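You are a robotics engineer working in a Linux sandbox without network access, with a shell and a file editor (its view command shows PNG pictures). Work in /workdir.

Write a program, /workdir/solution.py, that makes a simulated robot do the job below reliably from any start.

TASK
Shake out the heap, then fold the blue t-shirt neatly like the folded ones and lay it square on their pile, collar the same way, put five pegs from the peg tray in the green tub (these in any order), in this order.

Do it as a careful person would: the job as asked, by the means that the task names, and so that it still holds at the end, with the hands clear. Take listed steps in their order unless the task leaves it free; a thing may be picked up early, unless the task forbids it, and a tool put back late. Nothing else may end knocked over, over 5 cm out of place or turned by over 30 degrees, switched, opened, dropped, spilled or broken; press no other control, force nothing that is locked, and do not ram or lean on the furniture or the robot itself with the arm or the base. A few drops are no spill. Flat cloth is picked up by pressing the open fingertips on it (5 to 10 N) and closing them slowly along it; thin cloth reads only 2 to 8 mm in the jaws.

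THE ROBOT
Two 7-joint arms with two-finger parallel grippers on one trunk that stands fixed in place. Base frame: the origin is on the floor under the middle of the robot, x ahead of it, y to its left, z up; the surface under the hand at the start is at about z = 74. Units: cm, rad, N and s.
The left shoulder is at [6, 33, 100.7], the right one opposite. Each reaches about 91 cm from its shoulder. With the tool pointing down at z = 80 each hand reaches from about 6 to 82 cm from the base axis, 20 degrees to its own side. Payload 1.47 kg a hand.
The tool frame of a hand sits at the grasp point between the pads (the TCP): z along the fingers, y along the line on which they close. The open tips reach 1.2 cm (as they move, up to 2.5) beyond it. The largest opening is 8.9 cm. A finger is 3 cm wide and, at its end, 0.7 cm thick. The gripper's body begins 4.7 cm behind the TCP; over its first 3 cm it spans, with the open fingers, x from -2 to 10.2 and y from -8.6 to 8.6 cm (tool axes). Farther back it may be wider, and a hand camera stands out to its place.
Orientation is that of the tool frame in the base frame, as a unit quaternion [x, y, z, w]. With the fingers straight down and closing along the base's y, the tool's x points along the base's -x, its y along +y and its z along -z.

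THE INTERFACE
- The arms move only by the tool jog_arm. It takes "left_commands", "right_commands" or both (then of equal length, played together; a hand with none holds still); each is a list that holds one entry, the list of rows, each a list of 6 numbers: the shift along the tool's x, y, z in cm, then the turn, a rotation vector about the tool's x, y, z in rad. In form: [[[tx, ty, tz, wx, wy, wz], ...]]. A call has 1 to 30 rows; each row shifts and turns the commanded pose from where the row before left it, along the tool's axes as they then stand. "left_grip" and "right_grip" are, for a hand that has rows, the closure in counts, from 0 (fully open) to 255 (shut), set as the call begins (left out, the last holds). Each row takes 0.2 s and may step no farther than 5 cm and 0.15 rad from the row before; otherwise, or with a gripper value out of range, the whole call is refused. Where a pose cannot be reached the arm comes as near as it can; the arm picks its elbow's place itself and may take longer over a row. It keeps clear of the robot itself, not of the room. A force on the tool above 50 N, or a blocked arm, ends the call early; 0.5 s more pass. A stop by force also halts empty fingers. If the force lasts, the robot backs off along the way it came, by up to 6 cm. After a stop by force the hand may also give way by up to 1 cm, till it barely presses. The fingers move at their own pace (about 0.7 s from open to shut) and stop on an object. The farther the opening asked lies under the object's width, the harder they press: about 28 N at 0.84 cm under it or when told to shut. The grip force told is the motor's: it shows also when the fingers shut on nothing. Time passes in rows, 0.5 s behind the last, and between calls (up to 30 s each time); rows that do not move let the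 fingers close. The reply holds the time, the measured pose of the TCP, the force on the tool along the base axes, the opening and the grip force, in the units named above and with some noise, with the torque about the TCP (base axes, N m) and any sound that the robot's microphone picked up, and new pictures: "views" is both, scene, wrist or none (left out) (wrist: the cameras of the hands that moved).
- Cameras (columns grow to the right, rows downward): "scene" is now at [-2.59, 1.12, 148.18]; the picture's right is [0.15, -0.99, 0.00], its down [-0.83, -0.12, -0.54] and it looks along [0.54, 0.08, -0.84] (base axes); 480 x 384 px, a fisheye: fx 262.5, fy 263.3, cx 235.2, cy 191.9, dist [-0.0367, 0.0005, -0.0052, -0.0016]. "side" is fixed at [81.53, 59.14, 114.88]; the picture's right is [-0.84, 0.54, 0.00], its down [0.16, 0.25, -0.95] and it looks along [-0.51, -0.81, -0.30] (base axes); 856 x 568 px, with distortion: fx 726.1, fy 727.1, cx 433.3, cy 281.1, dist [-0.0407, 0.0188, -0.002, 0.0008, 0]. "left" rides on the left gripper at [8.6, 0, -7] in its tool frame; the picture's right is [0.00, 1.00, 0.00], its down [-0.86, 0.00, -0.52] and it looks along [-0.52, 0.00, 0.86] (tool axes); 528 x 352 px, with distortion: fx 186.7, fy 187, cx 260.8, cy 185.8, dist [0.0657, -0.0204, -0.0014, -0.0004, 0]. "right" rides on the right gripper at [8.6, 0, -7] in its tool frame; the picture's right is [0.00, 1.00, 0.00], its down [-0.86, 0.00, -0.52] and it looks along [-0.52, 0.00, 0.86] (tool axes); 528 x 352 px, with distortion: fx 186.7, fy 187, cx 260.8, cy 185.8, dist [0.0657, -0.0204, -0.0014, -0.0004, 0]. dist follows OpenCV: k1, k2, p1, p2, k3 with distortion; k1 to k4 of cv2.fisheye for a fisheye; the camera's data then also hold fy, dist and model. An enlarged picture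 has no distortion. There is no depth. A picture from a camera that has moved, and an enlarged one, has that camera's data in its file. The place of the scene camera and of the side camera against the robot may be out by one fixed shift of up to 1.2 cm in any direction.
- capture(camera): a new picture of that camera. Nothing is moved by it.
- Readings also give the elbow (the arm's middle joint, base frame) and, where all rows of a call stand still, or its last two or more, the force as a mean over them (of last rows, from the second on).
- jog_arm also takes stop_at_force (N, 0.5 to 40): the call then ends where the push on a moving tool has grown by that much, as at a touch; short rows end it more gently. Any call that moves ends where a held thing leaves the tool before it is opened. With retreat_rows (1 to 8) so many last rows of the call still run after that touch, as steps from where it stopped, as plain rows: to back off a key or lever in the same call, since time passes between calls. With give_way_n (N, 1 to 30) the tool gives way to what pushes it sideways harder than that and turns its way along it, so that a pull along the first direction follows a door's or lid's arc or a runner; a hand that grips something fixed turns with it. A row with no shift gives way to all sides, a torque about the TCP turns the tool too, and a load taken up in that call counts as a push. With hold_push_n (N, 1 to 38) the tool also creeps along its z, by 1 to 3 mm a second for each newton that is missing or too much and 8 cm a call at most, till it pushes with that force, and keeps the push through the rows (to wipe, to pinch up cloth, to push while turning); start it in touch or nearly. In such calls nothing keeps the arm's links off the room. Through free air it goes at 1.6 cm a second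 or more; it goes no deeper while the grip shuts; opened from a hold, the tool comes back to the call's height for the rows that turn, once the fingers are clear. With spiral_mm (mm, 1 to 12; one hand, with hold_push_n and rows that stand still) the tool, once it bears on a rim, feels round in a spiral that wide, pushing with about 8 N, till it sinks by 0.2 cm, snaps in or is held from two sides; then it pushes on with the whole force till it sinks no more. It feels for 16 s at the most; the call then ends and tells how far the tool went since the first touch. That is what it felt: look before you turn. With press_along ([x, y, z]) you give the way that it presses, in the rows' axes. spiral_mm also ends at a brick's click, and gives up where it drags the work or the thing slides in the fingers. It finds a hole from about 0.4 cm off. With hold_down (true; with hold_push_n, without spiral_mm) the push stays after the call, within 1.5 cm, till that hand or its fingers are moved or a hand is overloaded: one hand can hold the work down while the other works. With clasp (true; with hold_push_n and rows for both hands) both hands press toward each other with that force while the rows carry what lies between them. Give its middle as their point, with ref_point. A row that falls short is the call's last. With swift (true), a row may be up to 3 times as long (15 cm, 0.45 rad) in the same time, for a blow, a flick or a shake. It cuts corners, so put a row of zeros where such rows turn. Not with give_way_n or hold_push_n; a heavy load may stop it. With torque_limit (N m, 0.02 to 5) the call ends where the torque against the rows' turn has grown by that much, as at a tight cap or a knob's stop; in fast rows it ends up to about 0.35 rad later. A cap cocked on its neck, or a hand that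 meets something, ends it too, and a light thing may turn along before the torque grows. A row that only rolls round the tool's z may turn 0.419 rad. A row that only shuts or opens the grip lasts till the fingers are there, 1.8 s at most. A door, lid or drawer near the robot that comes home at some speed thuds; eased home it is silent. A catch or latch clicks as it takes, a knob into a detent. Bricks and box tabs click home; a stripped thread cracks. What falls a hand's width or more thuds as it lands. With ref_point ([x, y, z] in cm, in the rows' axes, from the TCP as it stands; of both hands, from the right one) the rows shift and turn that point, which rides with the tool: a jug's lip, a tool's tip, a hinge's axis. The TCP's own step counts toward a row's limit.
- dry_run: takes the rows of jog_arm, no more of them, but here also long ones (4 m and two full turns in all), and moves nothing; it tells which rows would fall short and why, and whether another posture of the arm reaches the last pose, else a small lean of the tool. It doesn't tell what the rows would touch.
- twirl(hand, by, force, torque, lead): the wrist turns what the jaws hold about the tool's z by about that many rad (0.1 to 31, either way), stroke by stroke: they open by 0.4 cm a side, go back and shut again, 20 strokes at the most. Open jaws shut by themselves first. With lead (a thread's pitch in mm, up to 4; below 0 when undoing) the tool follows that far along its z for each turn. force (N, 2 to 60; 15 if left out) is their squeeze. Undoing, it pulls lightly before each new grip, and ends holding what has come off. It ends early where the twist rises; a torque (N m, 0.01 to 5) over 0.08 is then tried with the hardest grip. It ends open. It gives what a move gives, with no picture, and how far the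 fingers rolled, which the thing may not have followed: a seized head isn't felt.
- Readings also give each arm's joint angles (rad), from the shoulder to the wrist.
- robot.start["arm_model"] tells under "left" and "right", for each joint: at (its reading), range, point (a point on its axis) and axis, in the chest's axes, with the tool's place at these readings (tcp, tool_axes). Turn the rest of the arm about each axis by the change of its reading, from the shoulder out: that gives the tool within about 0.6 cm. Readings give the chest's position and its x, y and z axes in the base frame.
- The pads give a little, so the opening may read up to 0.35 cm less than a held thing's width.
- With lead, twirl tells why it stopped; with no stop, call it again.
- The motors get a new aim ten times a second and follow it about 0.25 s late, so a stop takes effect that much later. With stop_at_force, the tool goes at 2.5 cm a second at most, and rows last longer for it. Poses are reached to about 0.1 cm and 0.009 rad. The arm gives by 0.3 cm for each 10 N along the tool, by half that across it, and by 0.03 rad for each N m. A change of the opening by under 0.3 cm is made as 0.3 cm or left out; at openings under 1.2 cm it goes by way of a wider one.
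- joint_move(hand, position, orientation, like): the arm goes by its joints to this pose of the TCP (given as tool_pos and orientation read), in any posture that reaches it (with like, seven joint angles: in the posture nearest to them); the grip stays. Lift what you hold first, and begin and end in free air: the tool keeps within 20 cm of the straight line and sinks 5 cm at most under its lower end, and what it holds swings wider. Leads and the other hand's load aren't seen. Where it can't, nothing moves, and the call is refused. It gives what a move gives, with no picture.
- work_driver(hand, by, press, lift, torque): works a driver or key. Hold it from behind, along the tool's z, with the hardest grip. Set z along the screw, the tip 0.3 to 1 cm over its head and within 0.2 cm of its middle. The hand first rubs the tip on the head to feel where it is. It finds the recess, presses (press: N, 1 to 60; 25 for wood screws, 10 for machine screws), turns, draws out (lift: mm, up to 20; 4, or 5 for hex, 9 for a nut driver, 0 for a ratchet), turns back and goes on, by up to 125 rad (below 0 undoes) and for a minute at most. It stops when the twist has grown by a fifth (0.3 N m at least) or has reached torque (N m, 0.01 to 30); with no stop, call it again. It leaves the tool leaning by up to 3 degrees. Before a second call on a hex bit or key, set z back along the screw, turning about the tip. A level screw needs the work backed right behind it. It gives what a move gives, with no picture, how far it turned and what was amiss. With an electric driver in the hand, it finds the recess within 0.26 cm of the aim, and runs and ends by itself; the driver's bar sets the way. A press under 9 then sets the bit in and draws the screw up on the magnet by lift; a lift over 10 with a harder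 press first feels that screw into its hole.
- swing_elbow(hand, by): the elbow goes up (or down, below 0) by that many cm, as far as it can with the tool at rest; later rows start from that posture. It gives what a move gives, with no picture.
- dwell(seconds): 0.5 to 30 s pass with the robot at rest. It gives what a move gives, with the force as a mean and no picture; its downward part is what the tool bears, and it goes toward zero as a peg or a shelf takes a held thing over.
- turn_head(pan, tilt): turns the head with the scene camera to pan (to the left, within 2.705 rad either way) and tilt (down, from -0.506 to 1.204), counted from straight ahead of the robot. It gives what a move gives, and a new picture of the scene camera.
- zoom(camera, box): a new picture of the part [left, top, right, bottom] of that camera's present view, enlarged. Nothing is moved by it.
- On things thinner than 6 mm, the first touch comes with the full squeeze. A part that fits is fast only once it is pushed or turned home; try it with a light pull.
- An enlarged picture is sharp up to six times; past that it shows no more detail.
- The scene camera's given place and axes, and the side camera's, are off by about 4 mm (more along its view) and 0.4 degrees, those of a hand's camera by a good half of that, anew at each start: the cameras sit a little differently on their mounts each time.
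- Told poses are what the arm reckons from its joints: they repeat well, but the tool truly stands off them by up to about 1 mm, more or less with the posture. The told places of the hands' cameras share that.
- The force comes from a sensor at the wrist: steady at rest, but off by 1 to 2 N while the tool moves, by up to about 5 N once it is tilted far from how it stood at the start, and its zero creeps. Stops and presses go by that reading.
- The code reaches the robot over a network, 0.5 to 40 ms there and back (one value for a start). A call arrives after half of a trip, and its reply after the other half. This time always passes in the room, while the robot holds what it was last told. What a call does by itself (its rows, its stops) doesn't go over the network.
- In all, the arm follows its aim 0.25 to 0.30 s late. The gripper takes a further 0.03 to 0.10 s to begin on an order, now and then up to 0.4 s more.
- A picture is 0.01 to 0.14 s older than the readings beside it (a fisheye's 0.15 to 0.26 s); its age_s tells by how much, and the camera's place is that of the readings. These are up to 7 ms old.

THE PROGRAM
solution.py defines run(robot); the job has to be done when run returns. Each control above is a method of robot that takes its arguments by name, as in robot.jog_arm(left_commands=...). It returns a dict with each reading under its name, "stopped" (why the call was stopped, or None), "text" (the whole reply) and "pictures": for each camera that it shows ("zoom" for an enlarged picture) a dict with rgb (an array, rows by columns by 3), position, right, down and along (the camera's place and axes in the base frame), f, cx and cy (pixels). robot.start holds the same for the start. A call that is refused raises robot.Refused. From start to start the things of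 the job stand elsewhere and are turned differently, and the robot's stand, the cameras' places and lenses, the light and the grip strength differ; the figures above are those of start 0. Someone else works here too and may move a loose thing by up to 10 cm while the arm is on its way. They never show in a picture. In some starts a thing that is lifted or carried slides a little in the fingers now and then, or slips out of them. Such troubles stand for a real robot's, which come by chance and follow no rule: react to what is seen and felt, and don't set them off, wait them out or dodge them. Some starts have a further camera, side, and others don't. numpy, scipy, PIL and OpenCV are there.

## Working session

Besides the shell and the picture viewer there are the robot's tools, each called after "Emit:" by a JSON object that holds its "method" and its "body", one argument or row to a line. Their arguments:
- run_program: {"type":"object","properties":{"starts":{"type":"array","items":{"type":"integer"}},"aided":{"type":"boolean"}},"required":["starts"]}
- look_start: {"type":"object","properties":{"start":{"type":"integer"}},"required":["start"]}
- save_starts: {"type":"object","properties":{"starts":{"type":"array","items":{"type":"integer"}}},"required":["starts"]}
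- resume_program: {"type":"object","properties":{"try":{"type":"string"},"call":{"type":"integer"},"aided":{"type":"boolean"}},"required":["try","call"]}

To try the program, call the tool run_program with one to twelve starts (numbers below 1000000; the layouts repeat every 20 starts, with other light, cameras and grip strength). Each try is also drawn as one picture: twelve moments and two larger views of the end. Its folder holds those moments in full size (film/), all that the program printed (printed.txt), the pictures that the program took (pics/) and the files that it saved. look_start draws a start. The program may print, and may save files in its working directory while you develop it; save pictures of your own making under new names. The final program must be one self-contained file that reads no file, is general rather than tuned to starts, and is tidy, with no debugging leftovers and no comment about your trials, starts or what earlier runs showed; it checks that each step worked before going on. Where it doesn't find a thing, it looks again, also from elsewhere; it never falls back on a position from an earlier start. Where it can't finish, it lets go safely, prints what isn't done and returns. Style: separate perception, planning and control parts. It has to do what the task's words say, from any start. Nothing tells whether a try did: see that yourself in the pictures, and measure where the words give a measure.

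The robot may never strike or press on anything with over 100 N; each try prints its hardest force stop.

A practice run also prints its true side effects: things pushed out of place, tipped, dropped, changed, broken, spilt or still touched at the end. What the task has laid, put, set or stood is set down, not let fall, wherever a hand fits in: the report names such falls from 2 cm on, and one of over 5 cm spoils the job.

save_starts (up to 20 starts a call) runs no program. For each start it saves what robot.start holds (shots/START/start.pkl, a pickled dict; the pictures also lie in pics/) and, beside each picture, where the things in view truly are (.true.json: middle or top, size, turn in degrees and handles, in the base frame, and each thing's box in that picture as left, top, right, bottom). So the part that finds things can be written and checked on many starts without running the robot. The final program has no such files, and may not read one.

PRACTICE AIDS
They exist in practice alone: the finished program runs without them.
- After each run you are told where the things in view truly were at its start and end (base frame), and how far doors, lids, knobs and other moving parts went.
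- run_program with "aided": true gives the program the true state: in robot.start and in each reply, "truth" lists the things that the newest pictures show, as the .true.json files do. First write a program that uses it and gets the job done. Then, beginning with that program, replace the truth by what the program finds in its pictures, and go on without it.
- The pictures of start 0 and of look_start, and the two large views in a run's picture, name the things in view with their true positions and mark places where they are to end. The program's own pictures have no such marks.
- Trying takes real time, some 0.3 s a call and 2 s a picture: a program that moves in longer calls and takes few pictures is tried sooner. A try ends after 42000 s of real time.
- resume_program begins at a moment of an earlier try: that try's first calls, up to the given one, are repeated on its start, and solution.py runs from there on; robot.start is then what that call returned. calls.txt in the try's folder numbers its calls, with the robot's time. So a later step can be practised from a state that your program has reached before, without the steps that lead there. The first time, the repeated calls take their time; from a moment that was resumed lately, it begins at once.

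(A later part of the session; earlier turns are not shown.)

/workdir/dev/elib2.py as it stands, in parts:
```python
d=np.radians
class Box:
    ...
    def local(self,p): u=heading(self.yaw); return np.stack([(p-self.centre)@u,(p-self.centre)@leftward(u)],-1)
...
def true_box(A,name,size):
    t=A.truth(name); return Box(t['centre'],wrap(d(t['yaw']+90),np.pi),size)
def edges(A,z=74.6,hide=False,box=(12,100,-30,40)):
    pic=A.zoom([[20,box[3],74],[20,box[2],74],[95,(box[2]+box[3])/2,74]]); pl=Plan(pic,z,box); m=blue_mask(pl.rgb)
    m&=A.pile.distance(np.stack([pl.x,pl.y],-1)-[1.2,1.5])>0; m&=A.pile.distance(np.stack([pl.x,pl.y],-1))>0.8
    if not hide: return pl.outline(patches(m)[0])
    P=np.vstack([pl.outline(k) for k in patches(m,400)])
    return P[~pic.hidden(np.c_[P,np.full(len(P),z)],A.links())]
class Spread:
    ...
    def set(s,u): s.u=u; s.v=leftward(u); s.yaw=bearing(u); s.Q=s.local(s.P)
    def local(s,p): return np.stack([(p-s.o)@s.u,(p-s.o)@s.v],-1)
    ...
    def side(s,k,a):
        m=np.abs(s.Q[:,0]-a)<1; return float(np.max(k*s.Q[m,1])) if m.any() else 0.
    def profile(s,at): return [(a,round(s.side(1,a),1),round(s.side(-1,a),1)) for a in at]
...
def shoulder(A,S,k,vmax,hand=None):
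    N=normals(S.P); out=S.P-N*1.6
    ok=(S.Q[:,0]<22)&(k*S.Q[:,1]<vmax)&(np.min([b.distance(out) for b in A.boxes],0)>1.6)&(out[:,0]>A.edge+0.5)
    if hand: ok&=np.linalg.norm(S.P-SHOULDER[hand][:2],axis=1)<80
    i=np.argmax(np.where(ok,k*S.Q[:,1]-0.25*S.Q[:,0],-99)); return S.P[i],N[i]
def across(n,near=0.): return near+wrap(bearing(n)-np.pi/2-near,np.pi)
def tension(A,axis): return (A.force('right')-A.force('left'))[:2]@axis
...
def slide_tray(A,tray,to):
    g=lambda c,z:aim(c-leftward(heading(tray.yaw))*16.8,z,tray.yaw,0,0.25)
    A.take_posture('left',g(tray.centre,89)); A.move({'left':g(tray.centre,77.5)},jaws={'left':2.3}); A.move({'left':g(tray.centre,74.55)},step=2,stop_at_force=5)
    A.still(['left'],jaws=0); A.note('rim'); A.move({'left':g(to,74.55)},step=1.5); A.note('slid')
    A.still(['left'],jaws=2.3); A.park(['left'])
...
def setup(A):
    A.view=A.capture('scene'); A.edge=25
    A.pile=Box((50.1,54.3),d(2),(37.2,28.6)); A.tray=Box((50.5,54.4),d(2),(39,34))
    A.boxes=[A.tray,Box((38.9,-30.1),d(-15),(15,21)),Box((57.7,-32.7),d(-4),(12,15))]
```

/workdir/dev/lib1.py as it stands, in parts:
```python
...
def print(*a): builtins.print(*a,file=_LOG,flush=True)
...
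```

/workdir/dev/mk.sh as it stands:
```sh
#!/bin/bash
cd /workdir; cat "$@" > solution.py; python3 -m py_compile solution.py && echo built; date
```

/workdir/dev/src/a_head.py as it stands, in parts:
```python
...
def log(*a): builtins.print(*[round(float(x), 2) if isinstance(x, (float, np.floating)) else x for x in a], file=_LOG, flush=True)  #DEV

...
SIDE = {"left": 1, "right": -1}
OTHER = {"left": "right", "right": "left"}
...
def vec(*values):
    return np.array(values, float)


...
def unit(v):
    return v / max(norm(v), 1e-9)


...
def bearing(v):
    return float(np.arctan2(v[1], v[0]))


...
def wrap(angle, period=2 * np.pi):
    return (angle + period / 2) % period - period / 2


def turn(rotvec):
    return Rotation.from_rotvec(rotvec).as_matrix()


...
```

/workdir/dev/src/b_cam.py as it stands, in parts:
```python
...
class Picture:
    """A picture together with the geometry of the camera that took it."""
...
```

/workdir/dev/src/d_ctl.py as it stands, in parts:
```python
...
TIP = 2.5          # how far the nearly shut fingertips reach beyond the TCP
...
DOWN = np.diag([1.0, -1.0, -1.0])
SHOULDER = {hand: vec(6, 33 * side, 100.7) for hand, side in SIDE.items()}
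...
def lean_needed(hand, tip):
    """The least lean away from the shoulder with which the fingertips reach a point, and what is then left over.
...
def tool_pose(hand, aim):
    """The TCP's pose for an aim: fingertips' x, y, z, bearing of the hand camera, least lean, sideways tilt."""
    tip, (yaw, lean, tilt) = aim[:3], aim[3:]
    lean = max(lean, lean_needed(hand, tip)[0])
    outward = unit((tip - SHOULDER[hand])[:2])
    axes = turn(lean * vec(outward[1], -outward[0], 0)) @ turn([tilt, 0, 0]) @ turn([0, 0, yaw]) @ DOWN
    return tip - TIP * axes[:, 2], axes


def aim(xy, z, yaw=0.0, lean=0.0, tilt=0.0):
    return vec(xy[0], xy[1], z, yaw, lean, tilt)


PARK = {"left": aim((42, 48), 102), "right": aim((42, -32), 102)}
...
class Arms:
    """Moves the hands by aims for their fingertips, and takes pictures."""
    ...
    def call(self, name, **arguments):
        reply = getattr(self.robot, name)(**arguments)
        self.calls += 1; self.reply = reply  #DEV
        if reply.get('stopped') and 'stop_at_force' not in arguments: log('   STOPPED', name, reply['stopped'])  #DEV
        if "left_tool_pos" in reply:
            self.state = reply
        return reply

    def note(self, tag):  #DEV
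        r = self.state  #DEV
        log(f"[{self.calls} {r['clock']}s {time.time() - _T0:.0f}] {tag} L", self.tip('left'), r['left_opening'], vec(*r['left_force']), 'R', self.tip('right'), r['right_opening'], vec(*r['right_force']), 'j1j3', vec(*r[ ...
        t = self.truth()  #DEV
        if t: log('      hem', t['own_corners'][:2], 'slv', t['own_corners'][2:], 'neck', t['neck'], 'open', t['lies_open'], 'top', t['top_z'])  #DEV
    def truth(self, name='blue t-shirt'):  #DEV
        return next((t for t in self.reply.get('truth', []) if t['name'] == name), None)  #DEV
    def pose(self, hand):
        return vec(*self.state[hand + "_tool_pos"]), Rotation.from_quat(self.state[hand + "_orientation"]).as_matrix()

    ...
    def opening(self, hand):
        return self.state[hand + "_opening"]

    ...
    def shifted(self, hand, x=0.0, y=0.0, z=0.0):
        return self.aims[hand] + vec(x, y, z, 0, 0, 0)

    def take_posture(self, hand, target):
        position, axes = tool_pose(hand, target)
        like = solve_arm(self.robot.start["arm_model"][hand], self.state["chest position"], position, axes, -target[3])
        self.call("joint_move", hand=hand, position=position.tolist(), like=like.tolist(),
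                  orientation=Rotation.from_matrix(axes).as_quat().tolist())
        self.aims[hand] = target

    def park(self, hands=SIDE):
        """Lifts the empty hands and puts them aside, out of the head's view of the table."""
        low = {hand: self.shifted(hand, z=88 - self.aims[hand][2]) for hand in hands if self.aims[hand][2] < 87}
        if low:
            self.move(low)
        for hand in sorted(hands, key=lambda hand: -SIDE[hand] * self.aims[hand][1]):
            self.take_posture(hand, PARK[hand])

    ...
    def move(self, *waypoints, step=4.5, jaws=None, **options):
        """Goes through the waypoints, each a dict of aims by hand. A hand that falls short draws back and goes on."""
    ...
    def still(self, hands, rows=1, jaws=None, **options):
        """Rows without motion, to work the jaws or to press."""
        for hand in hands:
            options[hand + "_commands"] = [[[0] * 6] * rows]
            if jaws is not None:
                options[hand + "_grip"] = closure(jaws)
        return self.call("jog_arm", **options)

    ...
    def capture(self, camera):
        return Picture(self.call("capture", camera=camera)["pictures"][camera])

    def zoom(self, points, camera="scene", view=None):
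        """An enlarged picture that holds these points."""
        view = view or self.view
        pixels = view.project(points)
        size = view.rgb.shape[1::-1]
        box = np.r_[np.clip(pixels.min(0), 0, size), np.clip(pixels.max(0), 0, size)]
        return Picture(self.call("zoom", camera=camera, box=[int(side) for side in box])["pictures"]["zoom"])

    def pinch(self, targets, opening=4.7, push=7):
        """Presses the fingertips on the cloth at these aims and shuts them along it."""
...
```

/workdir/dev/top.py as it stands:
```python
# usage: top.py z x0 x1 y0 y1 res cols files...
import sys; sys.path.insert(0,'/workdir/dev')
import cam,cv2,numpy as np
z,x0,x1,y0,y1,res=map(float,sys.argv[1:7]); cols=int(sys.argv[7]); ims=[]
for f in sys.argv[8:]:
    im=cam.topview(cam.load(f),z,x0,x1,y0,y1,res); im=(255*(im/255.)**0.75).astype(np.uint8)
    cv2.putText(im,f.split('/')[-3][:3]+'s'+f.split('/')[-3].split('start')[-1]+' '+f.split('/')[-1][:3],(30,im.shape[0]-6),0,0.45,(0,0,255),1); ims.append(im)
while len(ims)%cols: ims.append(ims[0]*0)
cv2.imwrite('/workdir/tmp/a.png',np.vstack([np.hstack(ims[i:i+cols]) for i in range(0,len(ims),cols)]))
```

View /workdir/tmp/a.png

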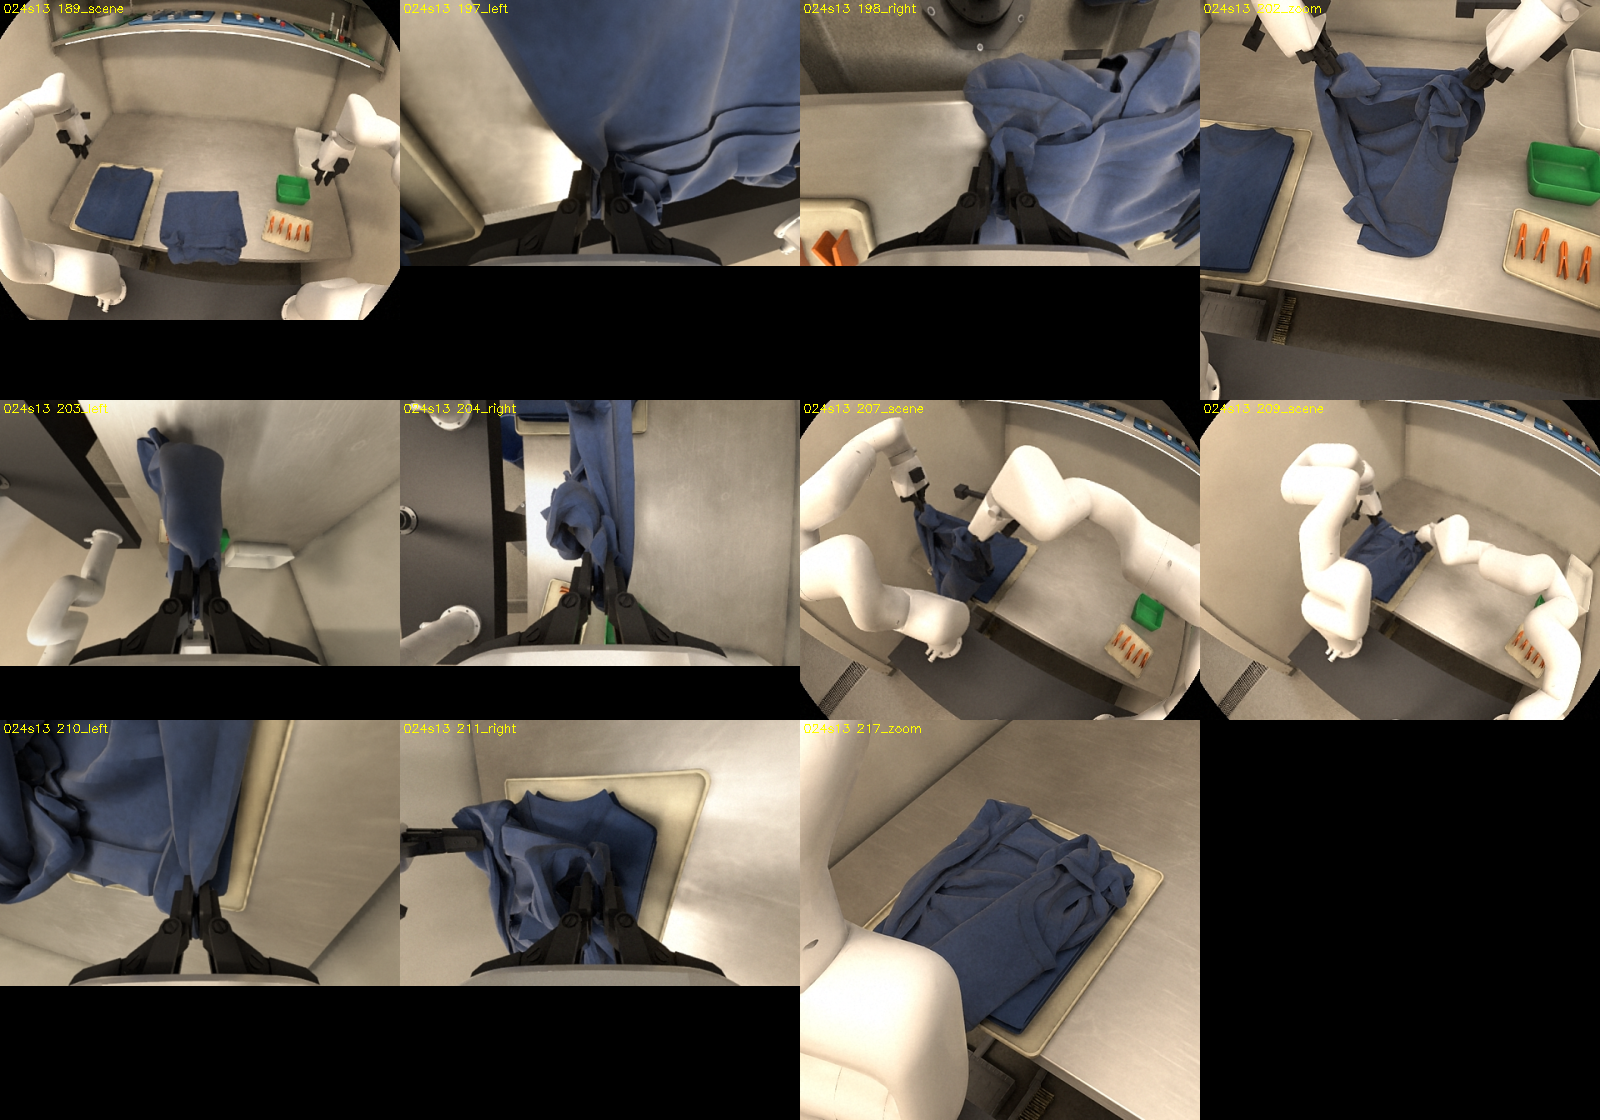

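```bash
cd /workdir; cut -c1-230 runs/021_start13/log.txt | grep -v "^      hem" | head -70; ls runs/021_start13/pics;  python3 dev/top.py 74.6 14 96 -36 50 0.2 3 runs/021_start13/pics/*zoom.png
```

```text
[7 157.5s 105] laid L [ 42.  48. 102.] 2.59 [ 0.  -0.1 -0.1] R [ 42.  -32.  102.1] 2.64 [-0.1  0.   0. ] j1j3 [-0.1 -0.2] [0. 0.]
[24.3  3.4] [1. 0.] 67.71 [(2, 13.3, 10.6), (4, 18.5, 12.5), (6, 22.5, 14.6), (8, 25.4, 18.6), (12, 29.8, 24.1), (16, 34.6, 24.3), (20, 33.7, 23.5), (30, 23.1, 22.2), (40, 23.2, 23.0), (50, 23.6, 23.2), (60, 23.0, 23.2)]
left [13.3 30.1] 52.04 1
right [  9.3 -19.5] -58.3 8.36
[12 164.8s 124] pressed L [37.1 33.5 74.1] 3.68 [ 0.1 -1.   7. ] R [ 35.4 -15.1  74.1] 3.68 [-0.3  0.7  5.7] j1j3 [-0.1  0.1] [-0.   0.6]
[13 166.9s 148] shut L [37.2 33.6 74.2] 0.24 [0.  0.9 6.9] R [ 35.5 -15.1  74.2] 0.24 [0.2 0.7 6.9] j1j3 [-0.1  0.1] [-0.   0.6]
  tension 0.22 -0.18
  tension 0.41 -0.18
  tension 1.01 -0.18
  tension 1.91 -0.18
[18 171.2s 202] taut L [33.6 34.  78.1] 0.24 [ 0.2 -0.7 -0.3] R [ 32.1 -20.7  78.1] 0.24 [ 0.   1.2 -0.3] j1j3 [-0.1  0.1] [0.  0.5]
[24 179.1s 231] stretched L [ 42.  48. 102.] 2.37 [ 0.1  0.2 -0.5] R [ 42.  -32.  102.1] 2.37 [-0.2  0.1 -0.1] j1j3 [-0.1 -0.2] [ 0. -0.]
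[21.7  2.4] [1.  0.1] 66.2 [(2, 16.0, 15.6), (4, 21.1, 20.1), (6, 24.0, 23.6), (8, 26.8, 26.4), (12, 31.5, 29.7), (16, 35.1, 29.1), (20, 34.6, 27.3), (30, 23.4, 23.8), (40, 23.4, 23.6), (50, 23.5, 23.3), (60, 23.3, 23.6)]
far 62.7 23.35 near 8.68 25.36 -52.41
[29 187.6s 256] pressed L [ 32.4 -22.3  74.6] 3.84 [-0.9  1.1  3.9] R [ 86.2 -15.7  74.8] 3.68 [-1.9 -1.3  5.8] j1j3 [ 1.3 -0.3] [0.2 0.1]
[30 189.8s 280] shut L [ 32.3 -22.6  75. ] 0.19 [-2.2 -0.6  6.8] R [ 86.3 -15.5  74.8] 0.29 [-1.2  0.2  7.1] j1j3 [ 1.3 -0.3] [0.2 0.1]
[31 196.1s 344] folded L [31.  -3.  76.9] 0.16 [ 0.3  0.1 -0.2] R [85.2 -1.6 75.8] 0.24 [-0.4 -0.9  1.8] j1j3 [ 1. -0.] [0.4 0. ]
profile [(7.0, 15.3), (10.0, 15.5), (13.0, 15.6), (16.0, 15.6), (19.0, 15.7), (22.0, 15.8), (25.0, 15.9), (28.0, 16.0), (31.0, 16.1), (34.0, 16.1), (37.0, 16.0), (40.0, 16.0), (43.0, 15.9), (58.0, 10.1)]
err {'left': np.float64(1.3331265402719388), 'right': np.float64(-0.1311163524907007)}
profile [(7.0, 14.2), (10.0, 14.5), (13.0, 14.7), (16.0, 14.9), (19.0, 15.0), (22.0, 15.1), (25.0, 15.3), (28.0, 15.7), (31.0, 15.8), (34.0, 15.8), (37.0, 15.8), (40.0, 15.8), (43.0, 15.7), (46.0, 15.7), (58.0, 10.6)]
err {'left': np.float64(0.6354785943934), 'right': np.float64(0.235780856610991)}
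profile [(7.0, 13.6), (10.0, 13.9), (13.0, 14.1), (16.0, 14.4), (19.0, 14.4), (22.0, 14.7), (25.0, 14.9), (28.0, 15.4), (31.0, 15.5), (34.0, 15.6), (37.0, 15.7), (40.0, 15.6), (43.0, 15.6), (46.0, 15.5), (58.0, 10.0)]
err {'left': np.float64(0.13547132299402526), 'right': np.float64(-0.03596398412947647)}
[42 208.8s 405] side right L [ 42.  48. 102.] 2.16 [ 0.1  0.3 -0.3] R [ 41.9 -32.  101.7] 2.16 [-0.4  0.2 -0.5] j1j3 [-0.1 -0.2] [0. 0.]
[21.6  1.9] [1.  0.1] 65.55 [(2, 17.1, 12.2), (4, 21.7, 12.9), (6, 24.1, 13.4), (8, 26.9, 13.7), (12, 32.0, 14.0), (16, 35.4, 14.2), (20, 33.4, 14.3), (30, 22.7, 15.3), (40, 22.8, 15.5), (50, 22.8, 15.4), (60, 22.4, 15.4)]
far 62.05 21.85 near 9.91 27.38 54.25
[47 218.2s 429] pressed L [81.6 28.7 74.3] 3.68 [1.2 0.5 4.7] R [29.5 30.2 75.2] 3.68 [ 0.  -0.2  7.2] j1j3 [0.1 0. ] [ 1.3 -0.2]
[48 220.4s 449] shut L [81.6 28.5 74.3] 0.24 [-1.1 -0.9  7.3] R [29.4 30.1 75.1] 0.19 [-0.4 -1.   6.7] j1j3 [0.1 0. ] [ 1.3 -0.2]
[49 225.7s 499] folded L [82.9 17.7 75.5] 0.24 [-0.5  0.2  0. ] R [31.2  6.9 77.1] 0.19 [-0.5 -0.3  0.2] j1j3 [0.2 0. ] [1. 0.]
profile [(7.0, 14.2), (10.0, 14.2), (13.0, 14.2), (16.0, 14.4), (19.0, 14.2), (22.0, 14.2), (25.0, 14.4), (28.0, 14.4), (31.0, 14.4), (34.0, 14.5), (37.0, 14.6), (40.0, 14.7), (43.0, 14.8), (46.0, 15.0), (49.0, 15.3), (52.0, 15.6)
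err {'right': np.float64(-0.007297115476164404), 'left': np.float64(0.923767629408754)}
profile [(7.0, 14.2), (10.0, 14.2), (13.0, 14.2), (16.0, 14.3), (19.0, 14.2), (22.0, 14.2), (25.0, 14.3), (28.0, 14.4), (31.0, 14.4), (34.0, 14.4), (37.0, 14.5), (40.0, 14.5), (43.0, 14.5), (46.0, 14.5), (49.0, 14.6), (52.0, 14.7)
err {'right': np.float64(-0.030837614374798948), 'left': np.float64(0.3103855014424513)}
[58 237.9s 560] side left L [ 42.   47.9 102. ] 2.16 [ 0.1  0.2 -0.1] R [ 42. -32. 102.] 2.21 [-0.1  0.   0.3] j1j3 [-0.2 -0.2] [0. 0.]
[21.7  2.2] [1.  0.1] 65.24 [(2, 13.0, 12.2), (4, 13.8, 12.8), (6, 13.9, 13.3), (8, 14.1, 13.5), (12, 14.1, 13.9), (16, 14.2, 14.0), (20, 14.1, 14.1), (30, 14.3, 14.8), (40, 14.4, 14.9), (50, 14.5, 14.9), (60, 14.6, 14.9)]
{'left': 13.553104183743462, 'right': -13.9416342363477} {'left': np.float64(-0.552590675886543), 'right': np.float64(0.7180404218592132)} [(np.float64(0.35000000000000003), np.float64(7.63304963202409)), (np.float64(0.66), np.flo
[63 247.1s 580] pressed L [84.5 21.  75. ] 4.35 [-0.5 -0.3  5.5] R [86.8 -6.2 75.7] 4.45 [-1.4  0.2  5.4] j1j3 [0.1 0.1] [0.2 0.1]
[64 253.7s 656] shut L [84.5 21.  74.8] 0.29 [-1.3 -1.   7.5] R [86.9 -6.2 75.3] 0.16 [-1.4  0.3  6.6] j1j3 [0.1 0.1] [0.3 0.1]
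[65 258.3s 712] apex L [57.6 18.3 96.1] 0.29 [ 0.2  0.  -0.5] R [60.  -8.1 96.2] 0.13 [-0.2  0.2 -0.2] j1j3 [0.  0.3] [0.1 0.4]
[67 262.9s 777] folded L [33.2 16.2 76.4] 0.29 [0.1 0.4 0.3] R [ 35.4 -10.2  76.5] 0.08 [-0.1  0.2  0.2] j1j3 [0.2 0.4] [0.1 0.5]
[72 271.1s 820] crossed L [ 42.   48.  101.9] 2.69 [ 0.3  0.2 -0.3] R [ 42. -32. 102.] 2.69 [0.  0.3 0. ] j1j3 [-0.2 -0.2] [0. 0.]
[21.7  1.2] [1.  0.1] 36.0 [(2, 14.2, 11.2), (4, 14.6, 11.9), (6, 14.6, 12.2), (8, 14.7, 12.5), (12, 15.7, 13.2), (16, 16.3, 14.6), (20, 16.7, 14.4), (25, 17.0, 14.4), (30, 16.8, 14.1), (34, 16.5, 14.1)]
094_scene.json
094_scene.png
102_zoom.json
102_zoom.png
121_zoom.json
121_zoom.png
130_zoom.json
130_zoom.png
132_zoom.json
132_zoom.png
134_zoom.json
134_zoom.png
142_zoom.json
142_zoom.png
150_zoom.json
150_zoom.png
152_zoom.json
152_zoom.png
160_zoom.json
160_zoom.png
168_zoom.json
168_zoom.png
176_zoom.json
176_zoom.png
```

View /workdir/tmp/a.png

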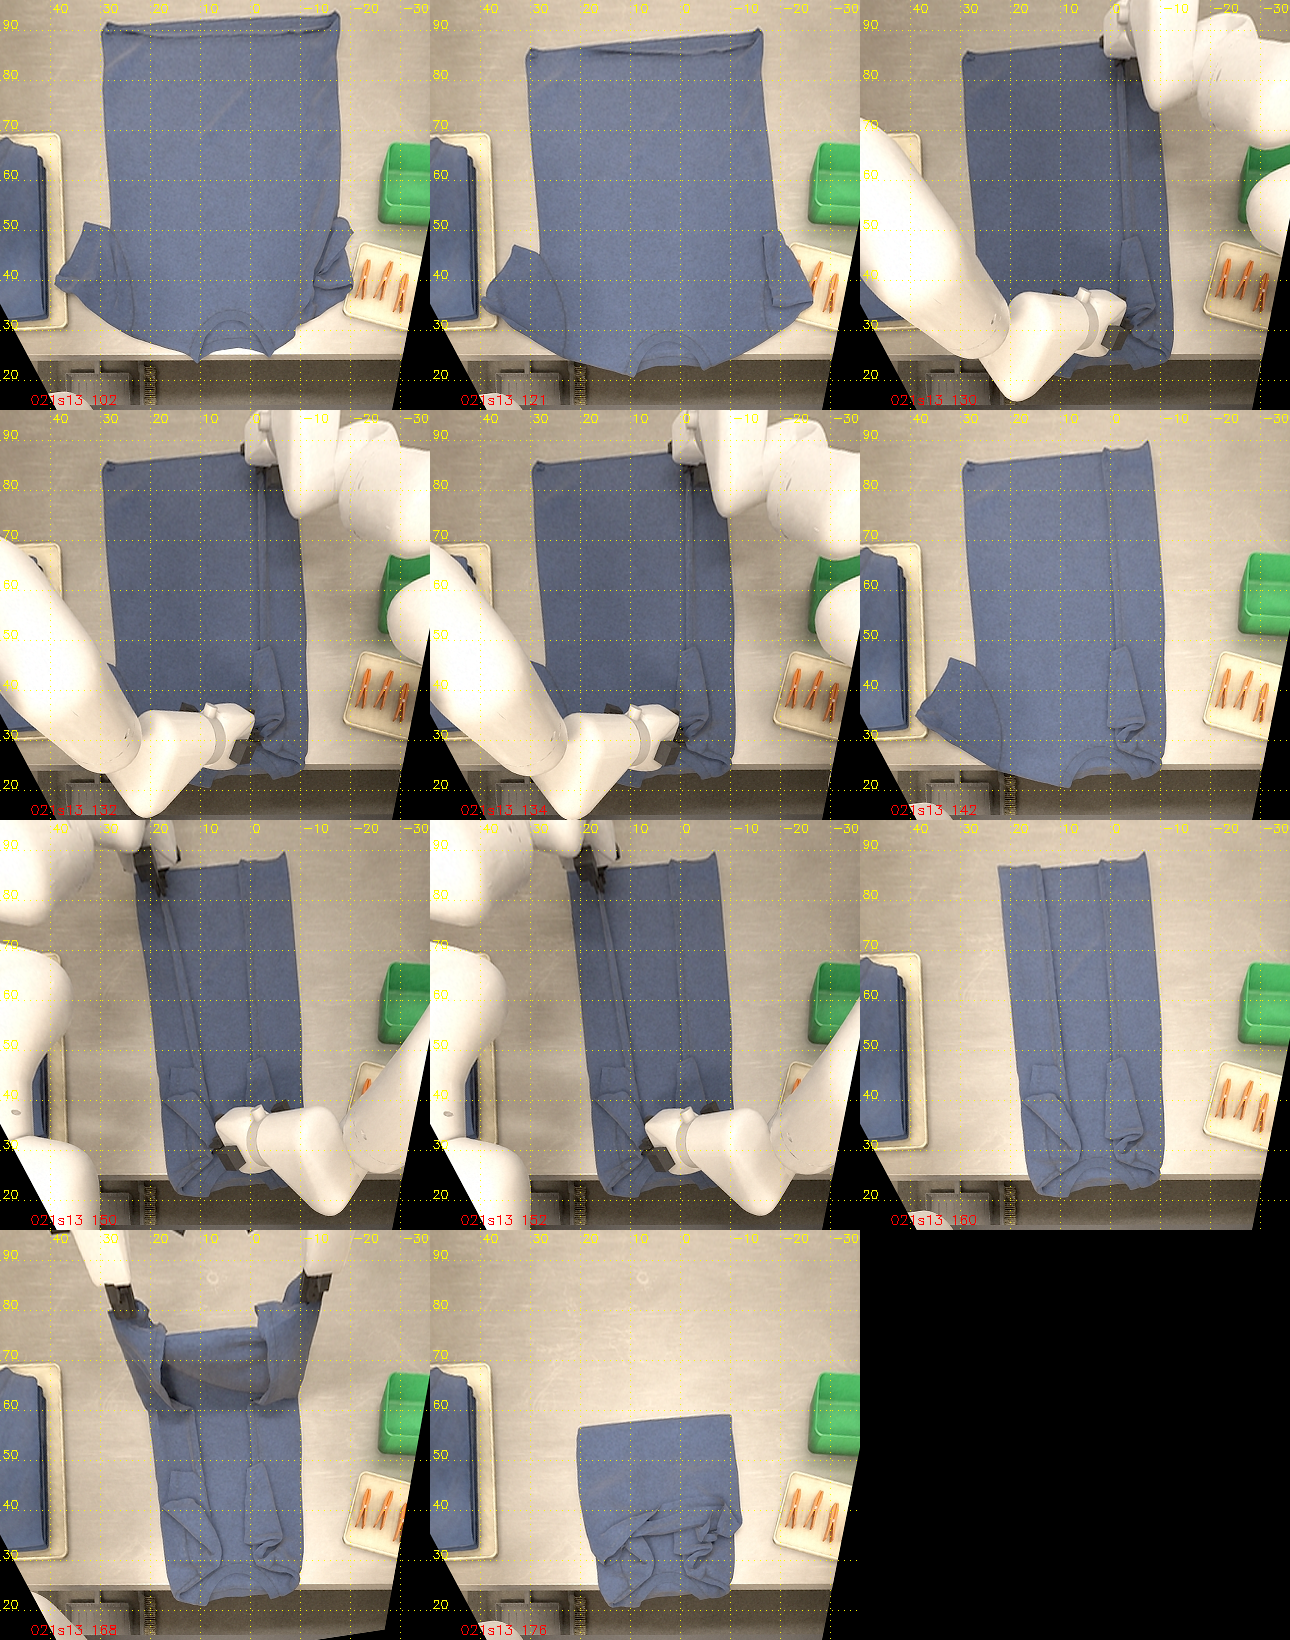

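```bash
cd /workdir; sed -n 92,96p runs/021_start13/calls.txt
cat > dev/e19.py <<'EOF'
def cross_fold(A,S,f):
    up=S.L-1.6; vv={h:k*(S.side(k,S.L-4)-0.8) for h,k in SIDE.items()}
    yaw={h:np.clip(S.yaw-k*d(45),*(bearing(S.at(up,vv[h])-SHOULDER[h][:2])+vec(-0.4,0.4))) for h,k in SIDE.items()}
    T={h:aim(S.at(up,vv[h]),74.2,yaw[h]) for h in SIDE}; log(vv,yaw,[lean_needed(h,T[h][:3]) for h in SIDE])
    A.pinch(T,opening=4.4)
    R=up-f-1; w=-1.; more={h:-2. for h in SIDE}
    def at(t,hgt): return {h:aim(S.at(f+R*t-(t<-0.9)*more[h],vv[h]+k*w),74.7+hgt*R+1*(t<0),S.yaw-k*d(90)+(yaw[h]-S.yaw+k*d(90))*t*(1 if t>0 else 0.6)) for h,k in SIDE.items()}
    A.move(at(0.95,0.12),at(0.7,0.35),step=2.5)
    for i in range(6):
        A.still(SIDE,rows=2); log('w',w,tension(A,S.v))
        if tension(A,S.v)>2.5 or i==5: break
        w+=0.5; A.move(at(0.7,0.35))
    A.move(at(0,0.85),step=2.5); A.note('apex'); A.zoom([[20,40,74],[20,-28,74],[95,8,74],[60,8,110]])
    A.move(at(-0.6,0.48),at(-1,0.12),step=2.2); A.note('folded')
    for i in range(3):
        E=S.local(edges(A,75,True)); E=E[E[:,0]>25]
        e={h:np.median([np.max(E[np.abs(E[:,1]-k*v)<1,0]) for v in (4,8,12,16) if (np.abs(E[:,1]-k*v)<1).any()])-f for h,k in SIDE.items()}; log('err',e)
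        if max(e.values())<0.5 or i==2: break
        for x in e: more[x]+=np.clip(1.7*e[x],-0.5,6)
        A.move(at(-1,0.08),step=1.5)
    A.move(at(-1,0.0),step=1.5)
    A.still(SIDE,jaws=2.2); A.move({x:A.shifted(x,*(-S.u*1.5+S.v*k*1.5),z=0.3) for x,k in SIDE.items()},step=1.5); A.park(); A.note('crossed')
def side_fold(A,S,h,f):
    k=SIDE[h]; g=OTHER[h]; W=lambda a,b:S.at(a,k*b)
    Lk=np.max(S.Q[np.abs(S.Q[:,1]-k*19)<2,0]); uf=Lk-2.2; vf=S.side(k,uf-1.5)-1.0
    p,n=shoulder(A,S,k,28,g); un,vn=S.local(p+n*0.6)*[1,k]; ang=across(n,S.yaw+k*-0.8*-1*-1)-S.yaw; ang=wrap(ang,np.pi); log('far',uf,vf,'near',un,vn,np.degrees(ang))
    A.pinch({g:aim(W(un,vn),74.2,S.yaw+ang,0.65),h:aim(W(uf,vf),74.3,S.yaw)},opening=4.4)
    rf=vf-1.8-f; rn=vn-1.8*np.cos(ang)-f; more={h:-2.,g:-2.}
    def at(t,hgt): return {h:aim(W(uf+0.4,f+rf*t-(t<-0.9)*more[h]),74.9+hgt*rf+1.3*(t<0),S.yaw),g:aim(W(un,f+rn*t-(t<-0.9)*more[g]),75+hgt*rn+1.3*(t<0),S.yaw+ang*t,0.65)}
    A.move(at(0.8,0.4),at(0,0.9),at(-0.5,0.5),at(-1,0.12),step=2.2); A.note('folded')
    for i in range(3):
        E=S.local(edges(A,75,True))*[1,k]; E=E[E[:,1]>11.5]
        prof=np.array([(x,np.max(E[np.abs(E[:,0]-x)<1,1])) for x in np.arange(7,S.L-2,2.) if (np.abs(E[:,0]-x)<1).any()]+[(20,f)])
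        log('profile',[tuple(np.round(p,1).tolist()) for p in prof])
        wn=np.exp(-((prof[:,0]-11)/10)**2); wf=np.exp(-((prof[:,0]-33)/10)**2); e={g:wn@(prof[:,1]-f)/(wn.sum()+0.3),h:wf@(prof[:,1]-f)/(wf.sum()+0.3)}; log('err',e)
        if max(e.values())<0.5 or i==2: break
        for x in e: more[x]+=np.clip(1.7*e[x],-0.5,5)
        A.move(at(-1,0.06),step=1.5)
    A.move(at(-1,0.0),step=1.5)
    A.still(SIDE,jaws=2.2); A.move({x:A.shifted(x,*(-k*S.v*2.5),z=0.3) for x in SIDE},step=1.5); A.park(); A.note('side '+h)
def run(robot):
    A=Arms(robot); A.aims=dict(PARK); setup(A)
    S=Spread(edges(A),unit(vec(1,0.09))); log(S.o,S.u,S.L)
    cross_fold(A,S,36.5); S=Spread(edges(A),S.u,True)
    for h in ('right','left'):
        log(S.o,S.u,S.L,S.profile((2,4,6,8,12,16,20,25,30,34)))
        side_fold(A,S,h,14.0); P=edges(A,75); S.P=P; S.set(S.u)
    log(S.o,S.u,S.L,S.profile((2,4,6,8,12,16,20,25,30,34)))
EOF
dev/mk.sh dev/src/a_head.py dev/src/b_cam.py dev/src/d_ctl.py dev/elib2.py dev/e19.py
```

```text
92 174.8 s jog_arm
93 176.9 s joint_move
94 179.1 s joint_move
95 179.2 s zoom
96 182.3 s joint_move
built
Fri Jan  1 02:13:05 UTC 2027
```

Emit:
{"method": "resume_program", "body": {
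  "try": "021_start13",
  "call": 94,
  "aided": true
}}

```text
start 13: the program crashed; ended at 191 s after 8 calls; force stops 0; side effects: ts shirt is still touched; picture: runs/025_start13/film.png
truly, at the start (base frame, cm): blue t-shirt middle [54.7, 9.7, 78.4], its own corners (two of the hem, then the upper outer ends) [[45.2, 8.8, 74.5], [55.7, 11.5, 74.2], [46.7, -3.0, 75.1], [47.7, 15.7, 74.1]], the middle of its top edge [65.6, 6.5, 74.5], 12% lying open; peg middle [40.9, -22.3, 75.3], turned 77.0 degrees; tub top [57.7, -32.7, 74.4], turned -94.0 degrees; peg middle [38.1, -29.9, 75.3], turned 78.0 degrees; peg middle [37.7, -38.0, 75.3], turned 80.0 degrees; peg middle [37.9, -34.0, 75.3], turned 71.0 degrees; peg middle [40.7, -26.4, 75.3], turned 70.0 degrees; peg tray middle [38.9, -30.1, 74.6], turned 75.0 degrees; green tub middle [57.7, -32.7, 77.0], turned -94.0 degrees
truly, at the end (base frame, cm): blue t-shirt middle [54.3, 5.0, 74.5], its own corners (two of the hem, then the upper outer ends) [[86.4, -13.5, 78.6], [87.5, 28.9, 74.5], [35.3, 37.5, 76.2], [35.9, -19.8, 77.2]], the middle of its top edge [24.9, 2.6, 72.9], 93% lying open; peg middle [40.9, -22.3, 75.3], turned 77.0 degrees; tub top [57.7, -32.7, 74.4], turned -94.0 degrees; peg middle [38.1, -29.9, 75.3], turned 78.0 degrees; peg middle [37.7, -38.0, 75.3], turned 80.0 degrees; peg middle [37.9, -34.0, 75.3], turned 71.0 degrees; peg middle [40.7, -26.4, 75.3], turned 70.0 degrees; green tub middle [57.7, -32.7, 77.0], turned -94.0 degrees; laundry basket middle [83.1, -48.3, 78.0], turned -98.0 degrees; folded t-shirt middle [50.1, 54.3, 77.4], turned -88.0 degrees; linen tray middle [50.5, 54.4, 74.6], turned -88.0 degrees; folded t-shirt middle [51.2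, 54.8, 75.4], turned -88.0 degrees
Traceback (most recent call last):
  File "solution.py", line 546, in run
    cross_fold(A,S,36.5); S=Spread(edges(A),S.u,True)
    ~~~~~~~~~~^^^^^^^^^^
  File "solution.py", line 510, in cross_fold
    A.move(at(0.95,0.12),at(0.7,0.35),step=2.5)
    ~~~~~~^^^^^^^^^^^^^^^^^^^^^^^^^^^^^^^^^^^^^
  File "solution.py", line 345, in move
    raise Trouble("a hand was stopped on its way: " + self.state["stopped"])
<run_path>.Trouble: a hand was stopped on its way: stopped in row 3 (left hand): the held thing left the tool; the commanded pose is now the measured one
```

```bash
cd /workdir; cat runs/025_start13/log.txt; cat runs/025_start13/calls.txt | tail -10
```

```text
[21.7  2.4] [1.  0.1] 66.21
{'left': 22.51798801343795, 'right': -23.2144010653724} {'left': np.float64(-0.4367666750231953), 'right': np.float64(0.6106936956598618)} [(np.float64(0.31), np.float64(8.554439961647773)), (np.float64(0.59), np.float64(3.2741290297786705))]
[6 187.0s 3680] pressed L [84.3 30.2 74.7] 4.35 [-0.8 -0.3  5.6] R [ 88.3 -15.4  75.3] 4.4 [-0.9  0.3  5.4] j1j3 [0. 0.] [0.2 0.1]
      hem [[89.7, -14.9, 76.4], [86.6, 30.0, 74.9]] slv [[35.0, 38.0, 76.3], [34.8, -20.4, 77.0]] neck [24.9, 2.7, 72.3] open 0.94 top 78.0
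[7 189.7s 3713] shut L [84.3 30.1 74.5] 0.0 [-0.8 -2.2  6.9] R [ 88.3 -15.4  75. ] 0.24 [-1.8  1.2  6.9] j1j3 [0. 0.] [0.2 0.1]
      hem [[90.6, -14.4, 75.8], [87.2, 30.3, 74.6]] slv [[35.3, 37.5, 76.2], [36.0, -19.8, 77.2]] neck [24.9, 2.6, 72.9] open 0.95 top 78.1
   STOPPED jog_arm stopped in row 3 (left hand): the held thing left the tool; the commanded pose is now the measured one
93 176.9 s joint_move
94 179.1 s joint_move
95 179.2 s capture
96 179.2 s zoom
97 181.7 s joint_move
98 184.1 s joint_move
99 185.6 s jog_arm
100 187.0 s jog_arm
101 189.7 s jog_arm
102 190.9 s jog_arm
```

```bash
cd /workdir
python3 - <<'EOF'
import re
p='/workdir/dev/src/d_ctl.py'; s=open(p).read()
s=s.replace("@ turn([tilt, 0, 0]) @ turn([0, 0, yaw]) @ DOWN","@ turn([0, 0, yaw]) @ turn([tilt, 0, 0]) @ DOWN")
open(p,'w').write(s)
p='/workdir/dev/e19.py'; s=open(p).read()
pre='''def level(h,t,out,dip=0.07):
    t=t.copy()
    for _ in range(3):
        y=tool_pose(h,t)[1][:,1]; s=np.sign(y[:2]@out); t[5]+=np.arcsin(y[2])+s*dip
    return t
def grab(A,T,outs,opening,least=0.1):
    T={h:level(h,T[h],outs[h]) for h in T}; log('tilt',{h:(round(T[h][5],2),tool_pose(h,T[h])[1][:,1].round(2).tolist()) for h in T})
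    A.pinch(T,opening=opening)
    for i in range(3):
        bad=[h for h in T if A.opening(h)<least]
        if not bad: return
        log('MISS',bad); A.still(bad,jaws=opening)
        for h in bad: T[h]=T[h]-np.r_[outs[h]*0.7,0,0,0,0]
        A.move({h:T[h]+vec(0,0,3,0,0,0) for h in bad}); A.move({h:T[h]+vec(0,0,1.2,0,0,0) for h in bad})
        down=unit(-sum(A.pose(h)[1][2] for h in bad)).tolist()
        A.still(bad,4,hold_push_n=7,press_along=down); A.still(bad,6,jaws=0,hold_push_n=7,press_along=down); A.note('again')
'''
s=pre+s
s=s.replace("A.pinch(T,opening=4.4)\n    R=","grab(A,T,{h:S.v*k for h,k in SIDE.items()},4.4)\n    R=")
s=s.replace("vec(-0.4,0.4)","vec(-0.3,0.3)")
s=s.replace("A.pinch({g:aim(W(un,vn),74.2,S.yaw+ang,0.65),h:aim(W(uf,vf),74.3,S.yaw)},opening=4.4)","grab(A,{g:aim(W(un,vn),74.2,S.yaw+ang,0.65),h:aim(W(uf,vf),74.3,S.yaw)},{g:-n,h:k*S.v},4.4)")
s+='''    slide_tray(A,A.tray,vec(44,43)); A.capture('scene'); pile=true_box(A,'folded t-shirt',(37.2,28.6))
    S.P=edges(A,75); S.set(S.u); carry(A,S,pile)
def carry(A,S,pile):
    vv={h:k*(S.side(k,31)-2.2) for h,k in SIDE.items()}; ue={h:np.max(S.Q[np.abs(S.Q[:,1]-vv[h])<1.5,0]) for h in SIDE}; log(vv,ue)
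    L=np.mean(list(ue.values()))+0.5
    grab(A,{h:aim(S.at(ue[h]-1.4,vv[h]),74.8,S.yaw+k*d(90)) for h,k in SIDE.items()},dict.fromkeys(SIDE,S.u),6.5,0.3)
    um=np.mean(list(ue.values()))
    up=lambda back,z:{h:aim(S.at(um-back+(ue[h]-um)*(back<5),vv[h]),z,S.yaw+k*d(90)) for h,k in SIDE.items()}
    A.move(up(2.5,81),up(14,82+L),step=2.5); A.note('hang'); A.capture('scene'); A.capture('side')
    top=78.4; far=pile.size[0]/2
    on=lambda a,z,lean=0:{h:aim(pile.at(a,vv[h]),z,pile.yaw+k*d(90),lean) for h,k in SIDE.items()}
    A.move(on(far+1,top+L+3),step=3); A.still(SIDE,rows=3); A.note('above'); A.view=Picture(A.call('turn_head',pan=0.45,tilt=0.8)['pictures']['scene']); A.capture('side')
    A.move(on(far,top+L-2.5),on(far-7,top+L-6.5),step=2); A.note('touch'); A.capture('scene')
    A.move(on(far-L+5,top+8,0.4),on(far-L+1.0,top+1.5,0.7),step=2); A.note('laid'); A.capture('scene')
    A.still(SIDE,jaws=3.5); A.move({h:A.shifted(h,x=-4,z=4) for h in SIDE}); A.park(['right']); A.move({'left':A.shifted('left',z=12)}); A.take_posture('left',aim((52,45),108))
    A.note('released'); c=pile.centre; A.zoom([[c[0]+a,c[1]+b,78] for a in (-23,23) for b in (-20,20)]); log(A.truth()); A.capture('left'); A.capture('side')
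'''
open(p,'w').write(s)
EOF
dev/mk.sh dev/src/a_head.py dev/src/b_cam.py dev/src/d_ctl.py dev/elib2.py dev/e19.py
python3 - <<'EOF'
import os; os.chdir('/workdir/tmp')
exec(open('/workdir/solution.py').read())
for h,t,o in (('left',aim((84,30),74.2,-0.35),vec(0,1)),('right',aim((88,-15),74.2,0.5),vec(0,-1)),('left',aim((32,-22),74.2,-0.9,0.65),vec(-1,-0.6)),('right',aim((57,-9),74.2,-1.57),vec(1,0))):
    q=level(h,t,o); print(q[5],tool_pose(h,q)[1].round(2).T.tolist())
EOF
```

```text
built
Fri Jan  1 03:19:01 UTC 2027
-0.16748106089549591 [[0.9, -0.34, 0.28], [-0.37, -0.92, 0.07], [0.24, -0.17, -0.96]]
0.2715425329996016 [[0.71, 0.44, 0.54], [0.56, -0.82, -0.07], [0.42, 0.35, -0.84]]
0.25586599928068804 [[0.54, -0.6, 0.59], [-0.71, -0.7, -0.07], [0.45, -0.38, -0.8]]
-0.07 [[0.0, -1.0, 0.0], [-1.0, -0.0, 0.07], [-0.07, -0.0, -1.0]]
```

Emit:
{"method": "resume_program", "body": {
  "try": "021_start13",
  "call": 94,
  "aided": true
}}

```text
start 13: the program crashed; ended at 182 s after 4 calls; force stops 0; side effects: none; picture: runs/026_start13/film.png
truly, at the start (base frame, cm): blue t-shirt middle [54.7, 9.7, 78.4], its own corners (two of the hem, then the upper outer ends) [[45.2, 8.8, 74.5], [55.7, 11.5, 74.2], [46.7, -3.0, 75.1], [47.7, 15.7, 74.1]], the middle of its top edge [65.6, 6.5, 74.5], 12% lying open; peg middle [40.9, -22.3, 75.3], turned 77.0 degrees; tub top [57.7, -32.7, 74.4], turned -94.0 degrees; peg middle [38.1, -29.9, 75.3], turned 78.0 degrees; peg middle [37.7, -38.0, 75.3], turned 80.0 degrees; peg middle [37.9, -34.0, 75.3], turned 71.0 degrees; peg middle [40.7, -26.4, 75.3], turned 70.0 degrees; peg tray middle [38.9, -30.1, 74.6], turned 75.0 degrees; green tub middle [57.7, -32.7, 77.0], turned -94.0 degrees
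truly, at the end (base frame, cm): blue t-shirt middle [53.5, 5.2, 74.4], its own corners (two of the hem, then the upper outer ends) [[89.6, -15.1, 76.6], [86.5, 29.9, 75.1], [35.0, 38.0, 76.3], [34.8, -20.4, 77.0]], the middle of its top edge [24.9, 2.7, 72.3], 94% lying open; peg middle [40.9, -22.3, 75.3], turned 77.0 degrees; tub top [57.7, -32.7, 74.4], turned -94.0 degrees; peg middle [38.1, -29.9, 75.3], turned 78.0 degrees; peg middle [37.7, -38.0, 75.3], turned 80.0 degrees; peg middle [37.9, -34.0, 75.3], turned 71.0 degrees; peg middle [40.7, -26.4, 75.3], turned 70.0 degrees; peg tray middle [38.9, -30.1, 74.6], turned 75.0 degrees; green tub middle [57.7, -32.7, 77.0], turned -94.0 degrees; folded t-shirt middle [50.1, 54.3, 77.4], turned -88.0 degrees; folded t-shirt middle [51.2, 54.8, 75.4], turned -88.0 degrees; linen tray middle [50.5, 54.4, 74.6], turned -88.0 degrees
Traceback (most recent call last):
  File "solution.py", line 562, in run
    cross_fold(A,S,36.5); S=Spread(edges(A),S.u,True)
    ~~~~~~~~~~^^^^^^^^^^
  File "solution.py", line 523, in cross_fold
    grab(A,T,{h:S.v*k for h,k in SIDE.items()},4.4)
    ~~~~^^^^^^^^^^^^^^^^^^^^^^^^^^^^^^^^^^^^^^^^^^^
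  File "solution.py", line 510, in grab
    A.pinch(T,opening=opening)
    ~~~~~~~^^^^^^^^^^^^^^^^^^^
  File "solution.py", line 394, in pinch
    self.take_posture(hand, target + vec(0, 0, 15, 0, 0, 0))
    ~~~~~~~~~~~~~~~~~^^^^^^^^^^^^^^^^^^^^^^^^^^^^^^^^^^^^^^^
  File "solution.py", line 288, in take_posture
    self.call("joint_move", hand=hand, position=position.tolist(), like=like.tolist(),
    ~~~~~~~~~^^^^^^^^^^^^^^^^^^^^^^^^^^^^^^^^^^^^^^^^^^^^^^^^^^^^^^^^^^^^^^^^^^^^^^^^^
  File "solution.py", line 243, in call
    reply = getattr(self.robot, name)(**arguments)
Refused: it found no way there; nothing moved
```

```bash
cd /workdir; python3 - <<'EOF'
p='/workdir/dev/src/d_ctl.py'; s=open(p).read()
old=s[s.index("    lean = max(lean, lean_needed(hand, tip)[0])"):s.index("    return tip - TIP * axes[:, 2], axes")]
new='''    outward = unit((tip - SHOULDER[hand])[:2])
    upright = turn([0, 0, yaw]) @ turn([tilt, 0, 0]) @ DOWN
    needed = lean_needed(hand, tip)[0]
    if needed > 0:
        lean = max(lean, needed - min(np.arcsin(upright[:2, 2] @ outward), 0))
    axes = turn(lean * vec(outward[1], -outward[0], 0)) @ upright
'''
s=s.replace(old,new); open(p,'w').write(s)
p='/workdir/dev/e19.py'; s=open(p).read()
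s=s.replace("vec(-0.3,0.3)","vec(-0.15,0.15)").replace("up=S.L-1.6;","up=S.L-2.0;")
open(p,'w').write(s)
EOF
dev/mk.sh dev/src/a_head.py dev/src/b_cam.py dev/src/d_ctl.py dev/elib2.py dev/e19.py
```

```text
built
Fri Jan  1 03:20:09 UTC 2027
```

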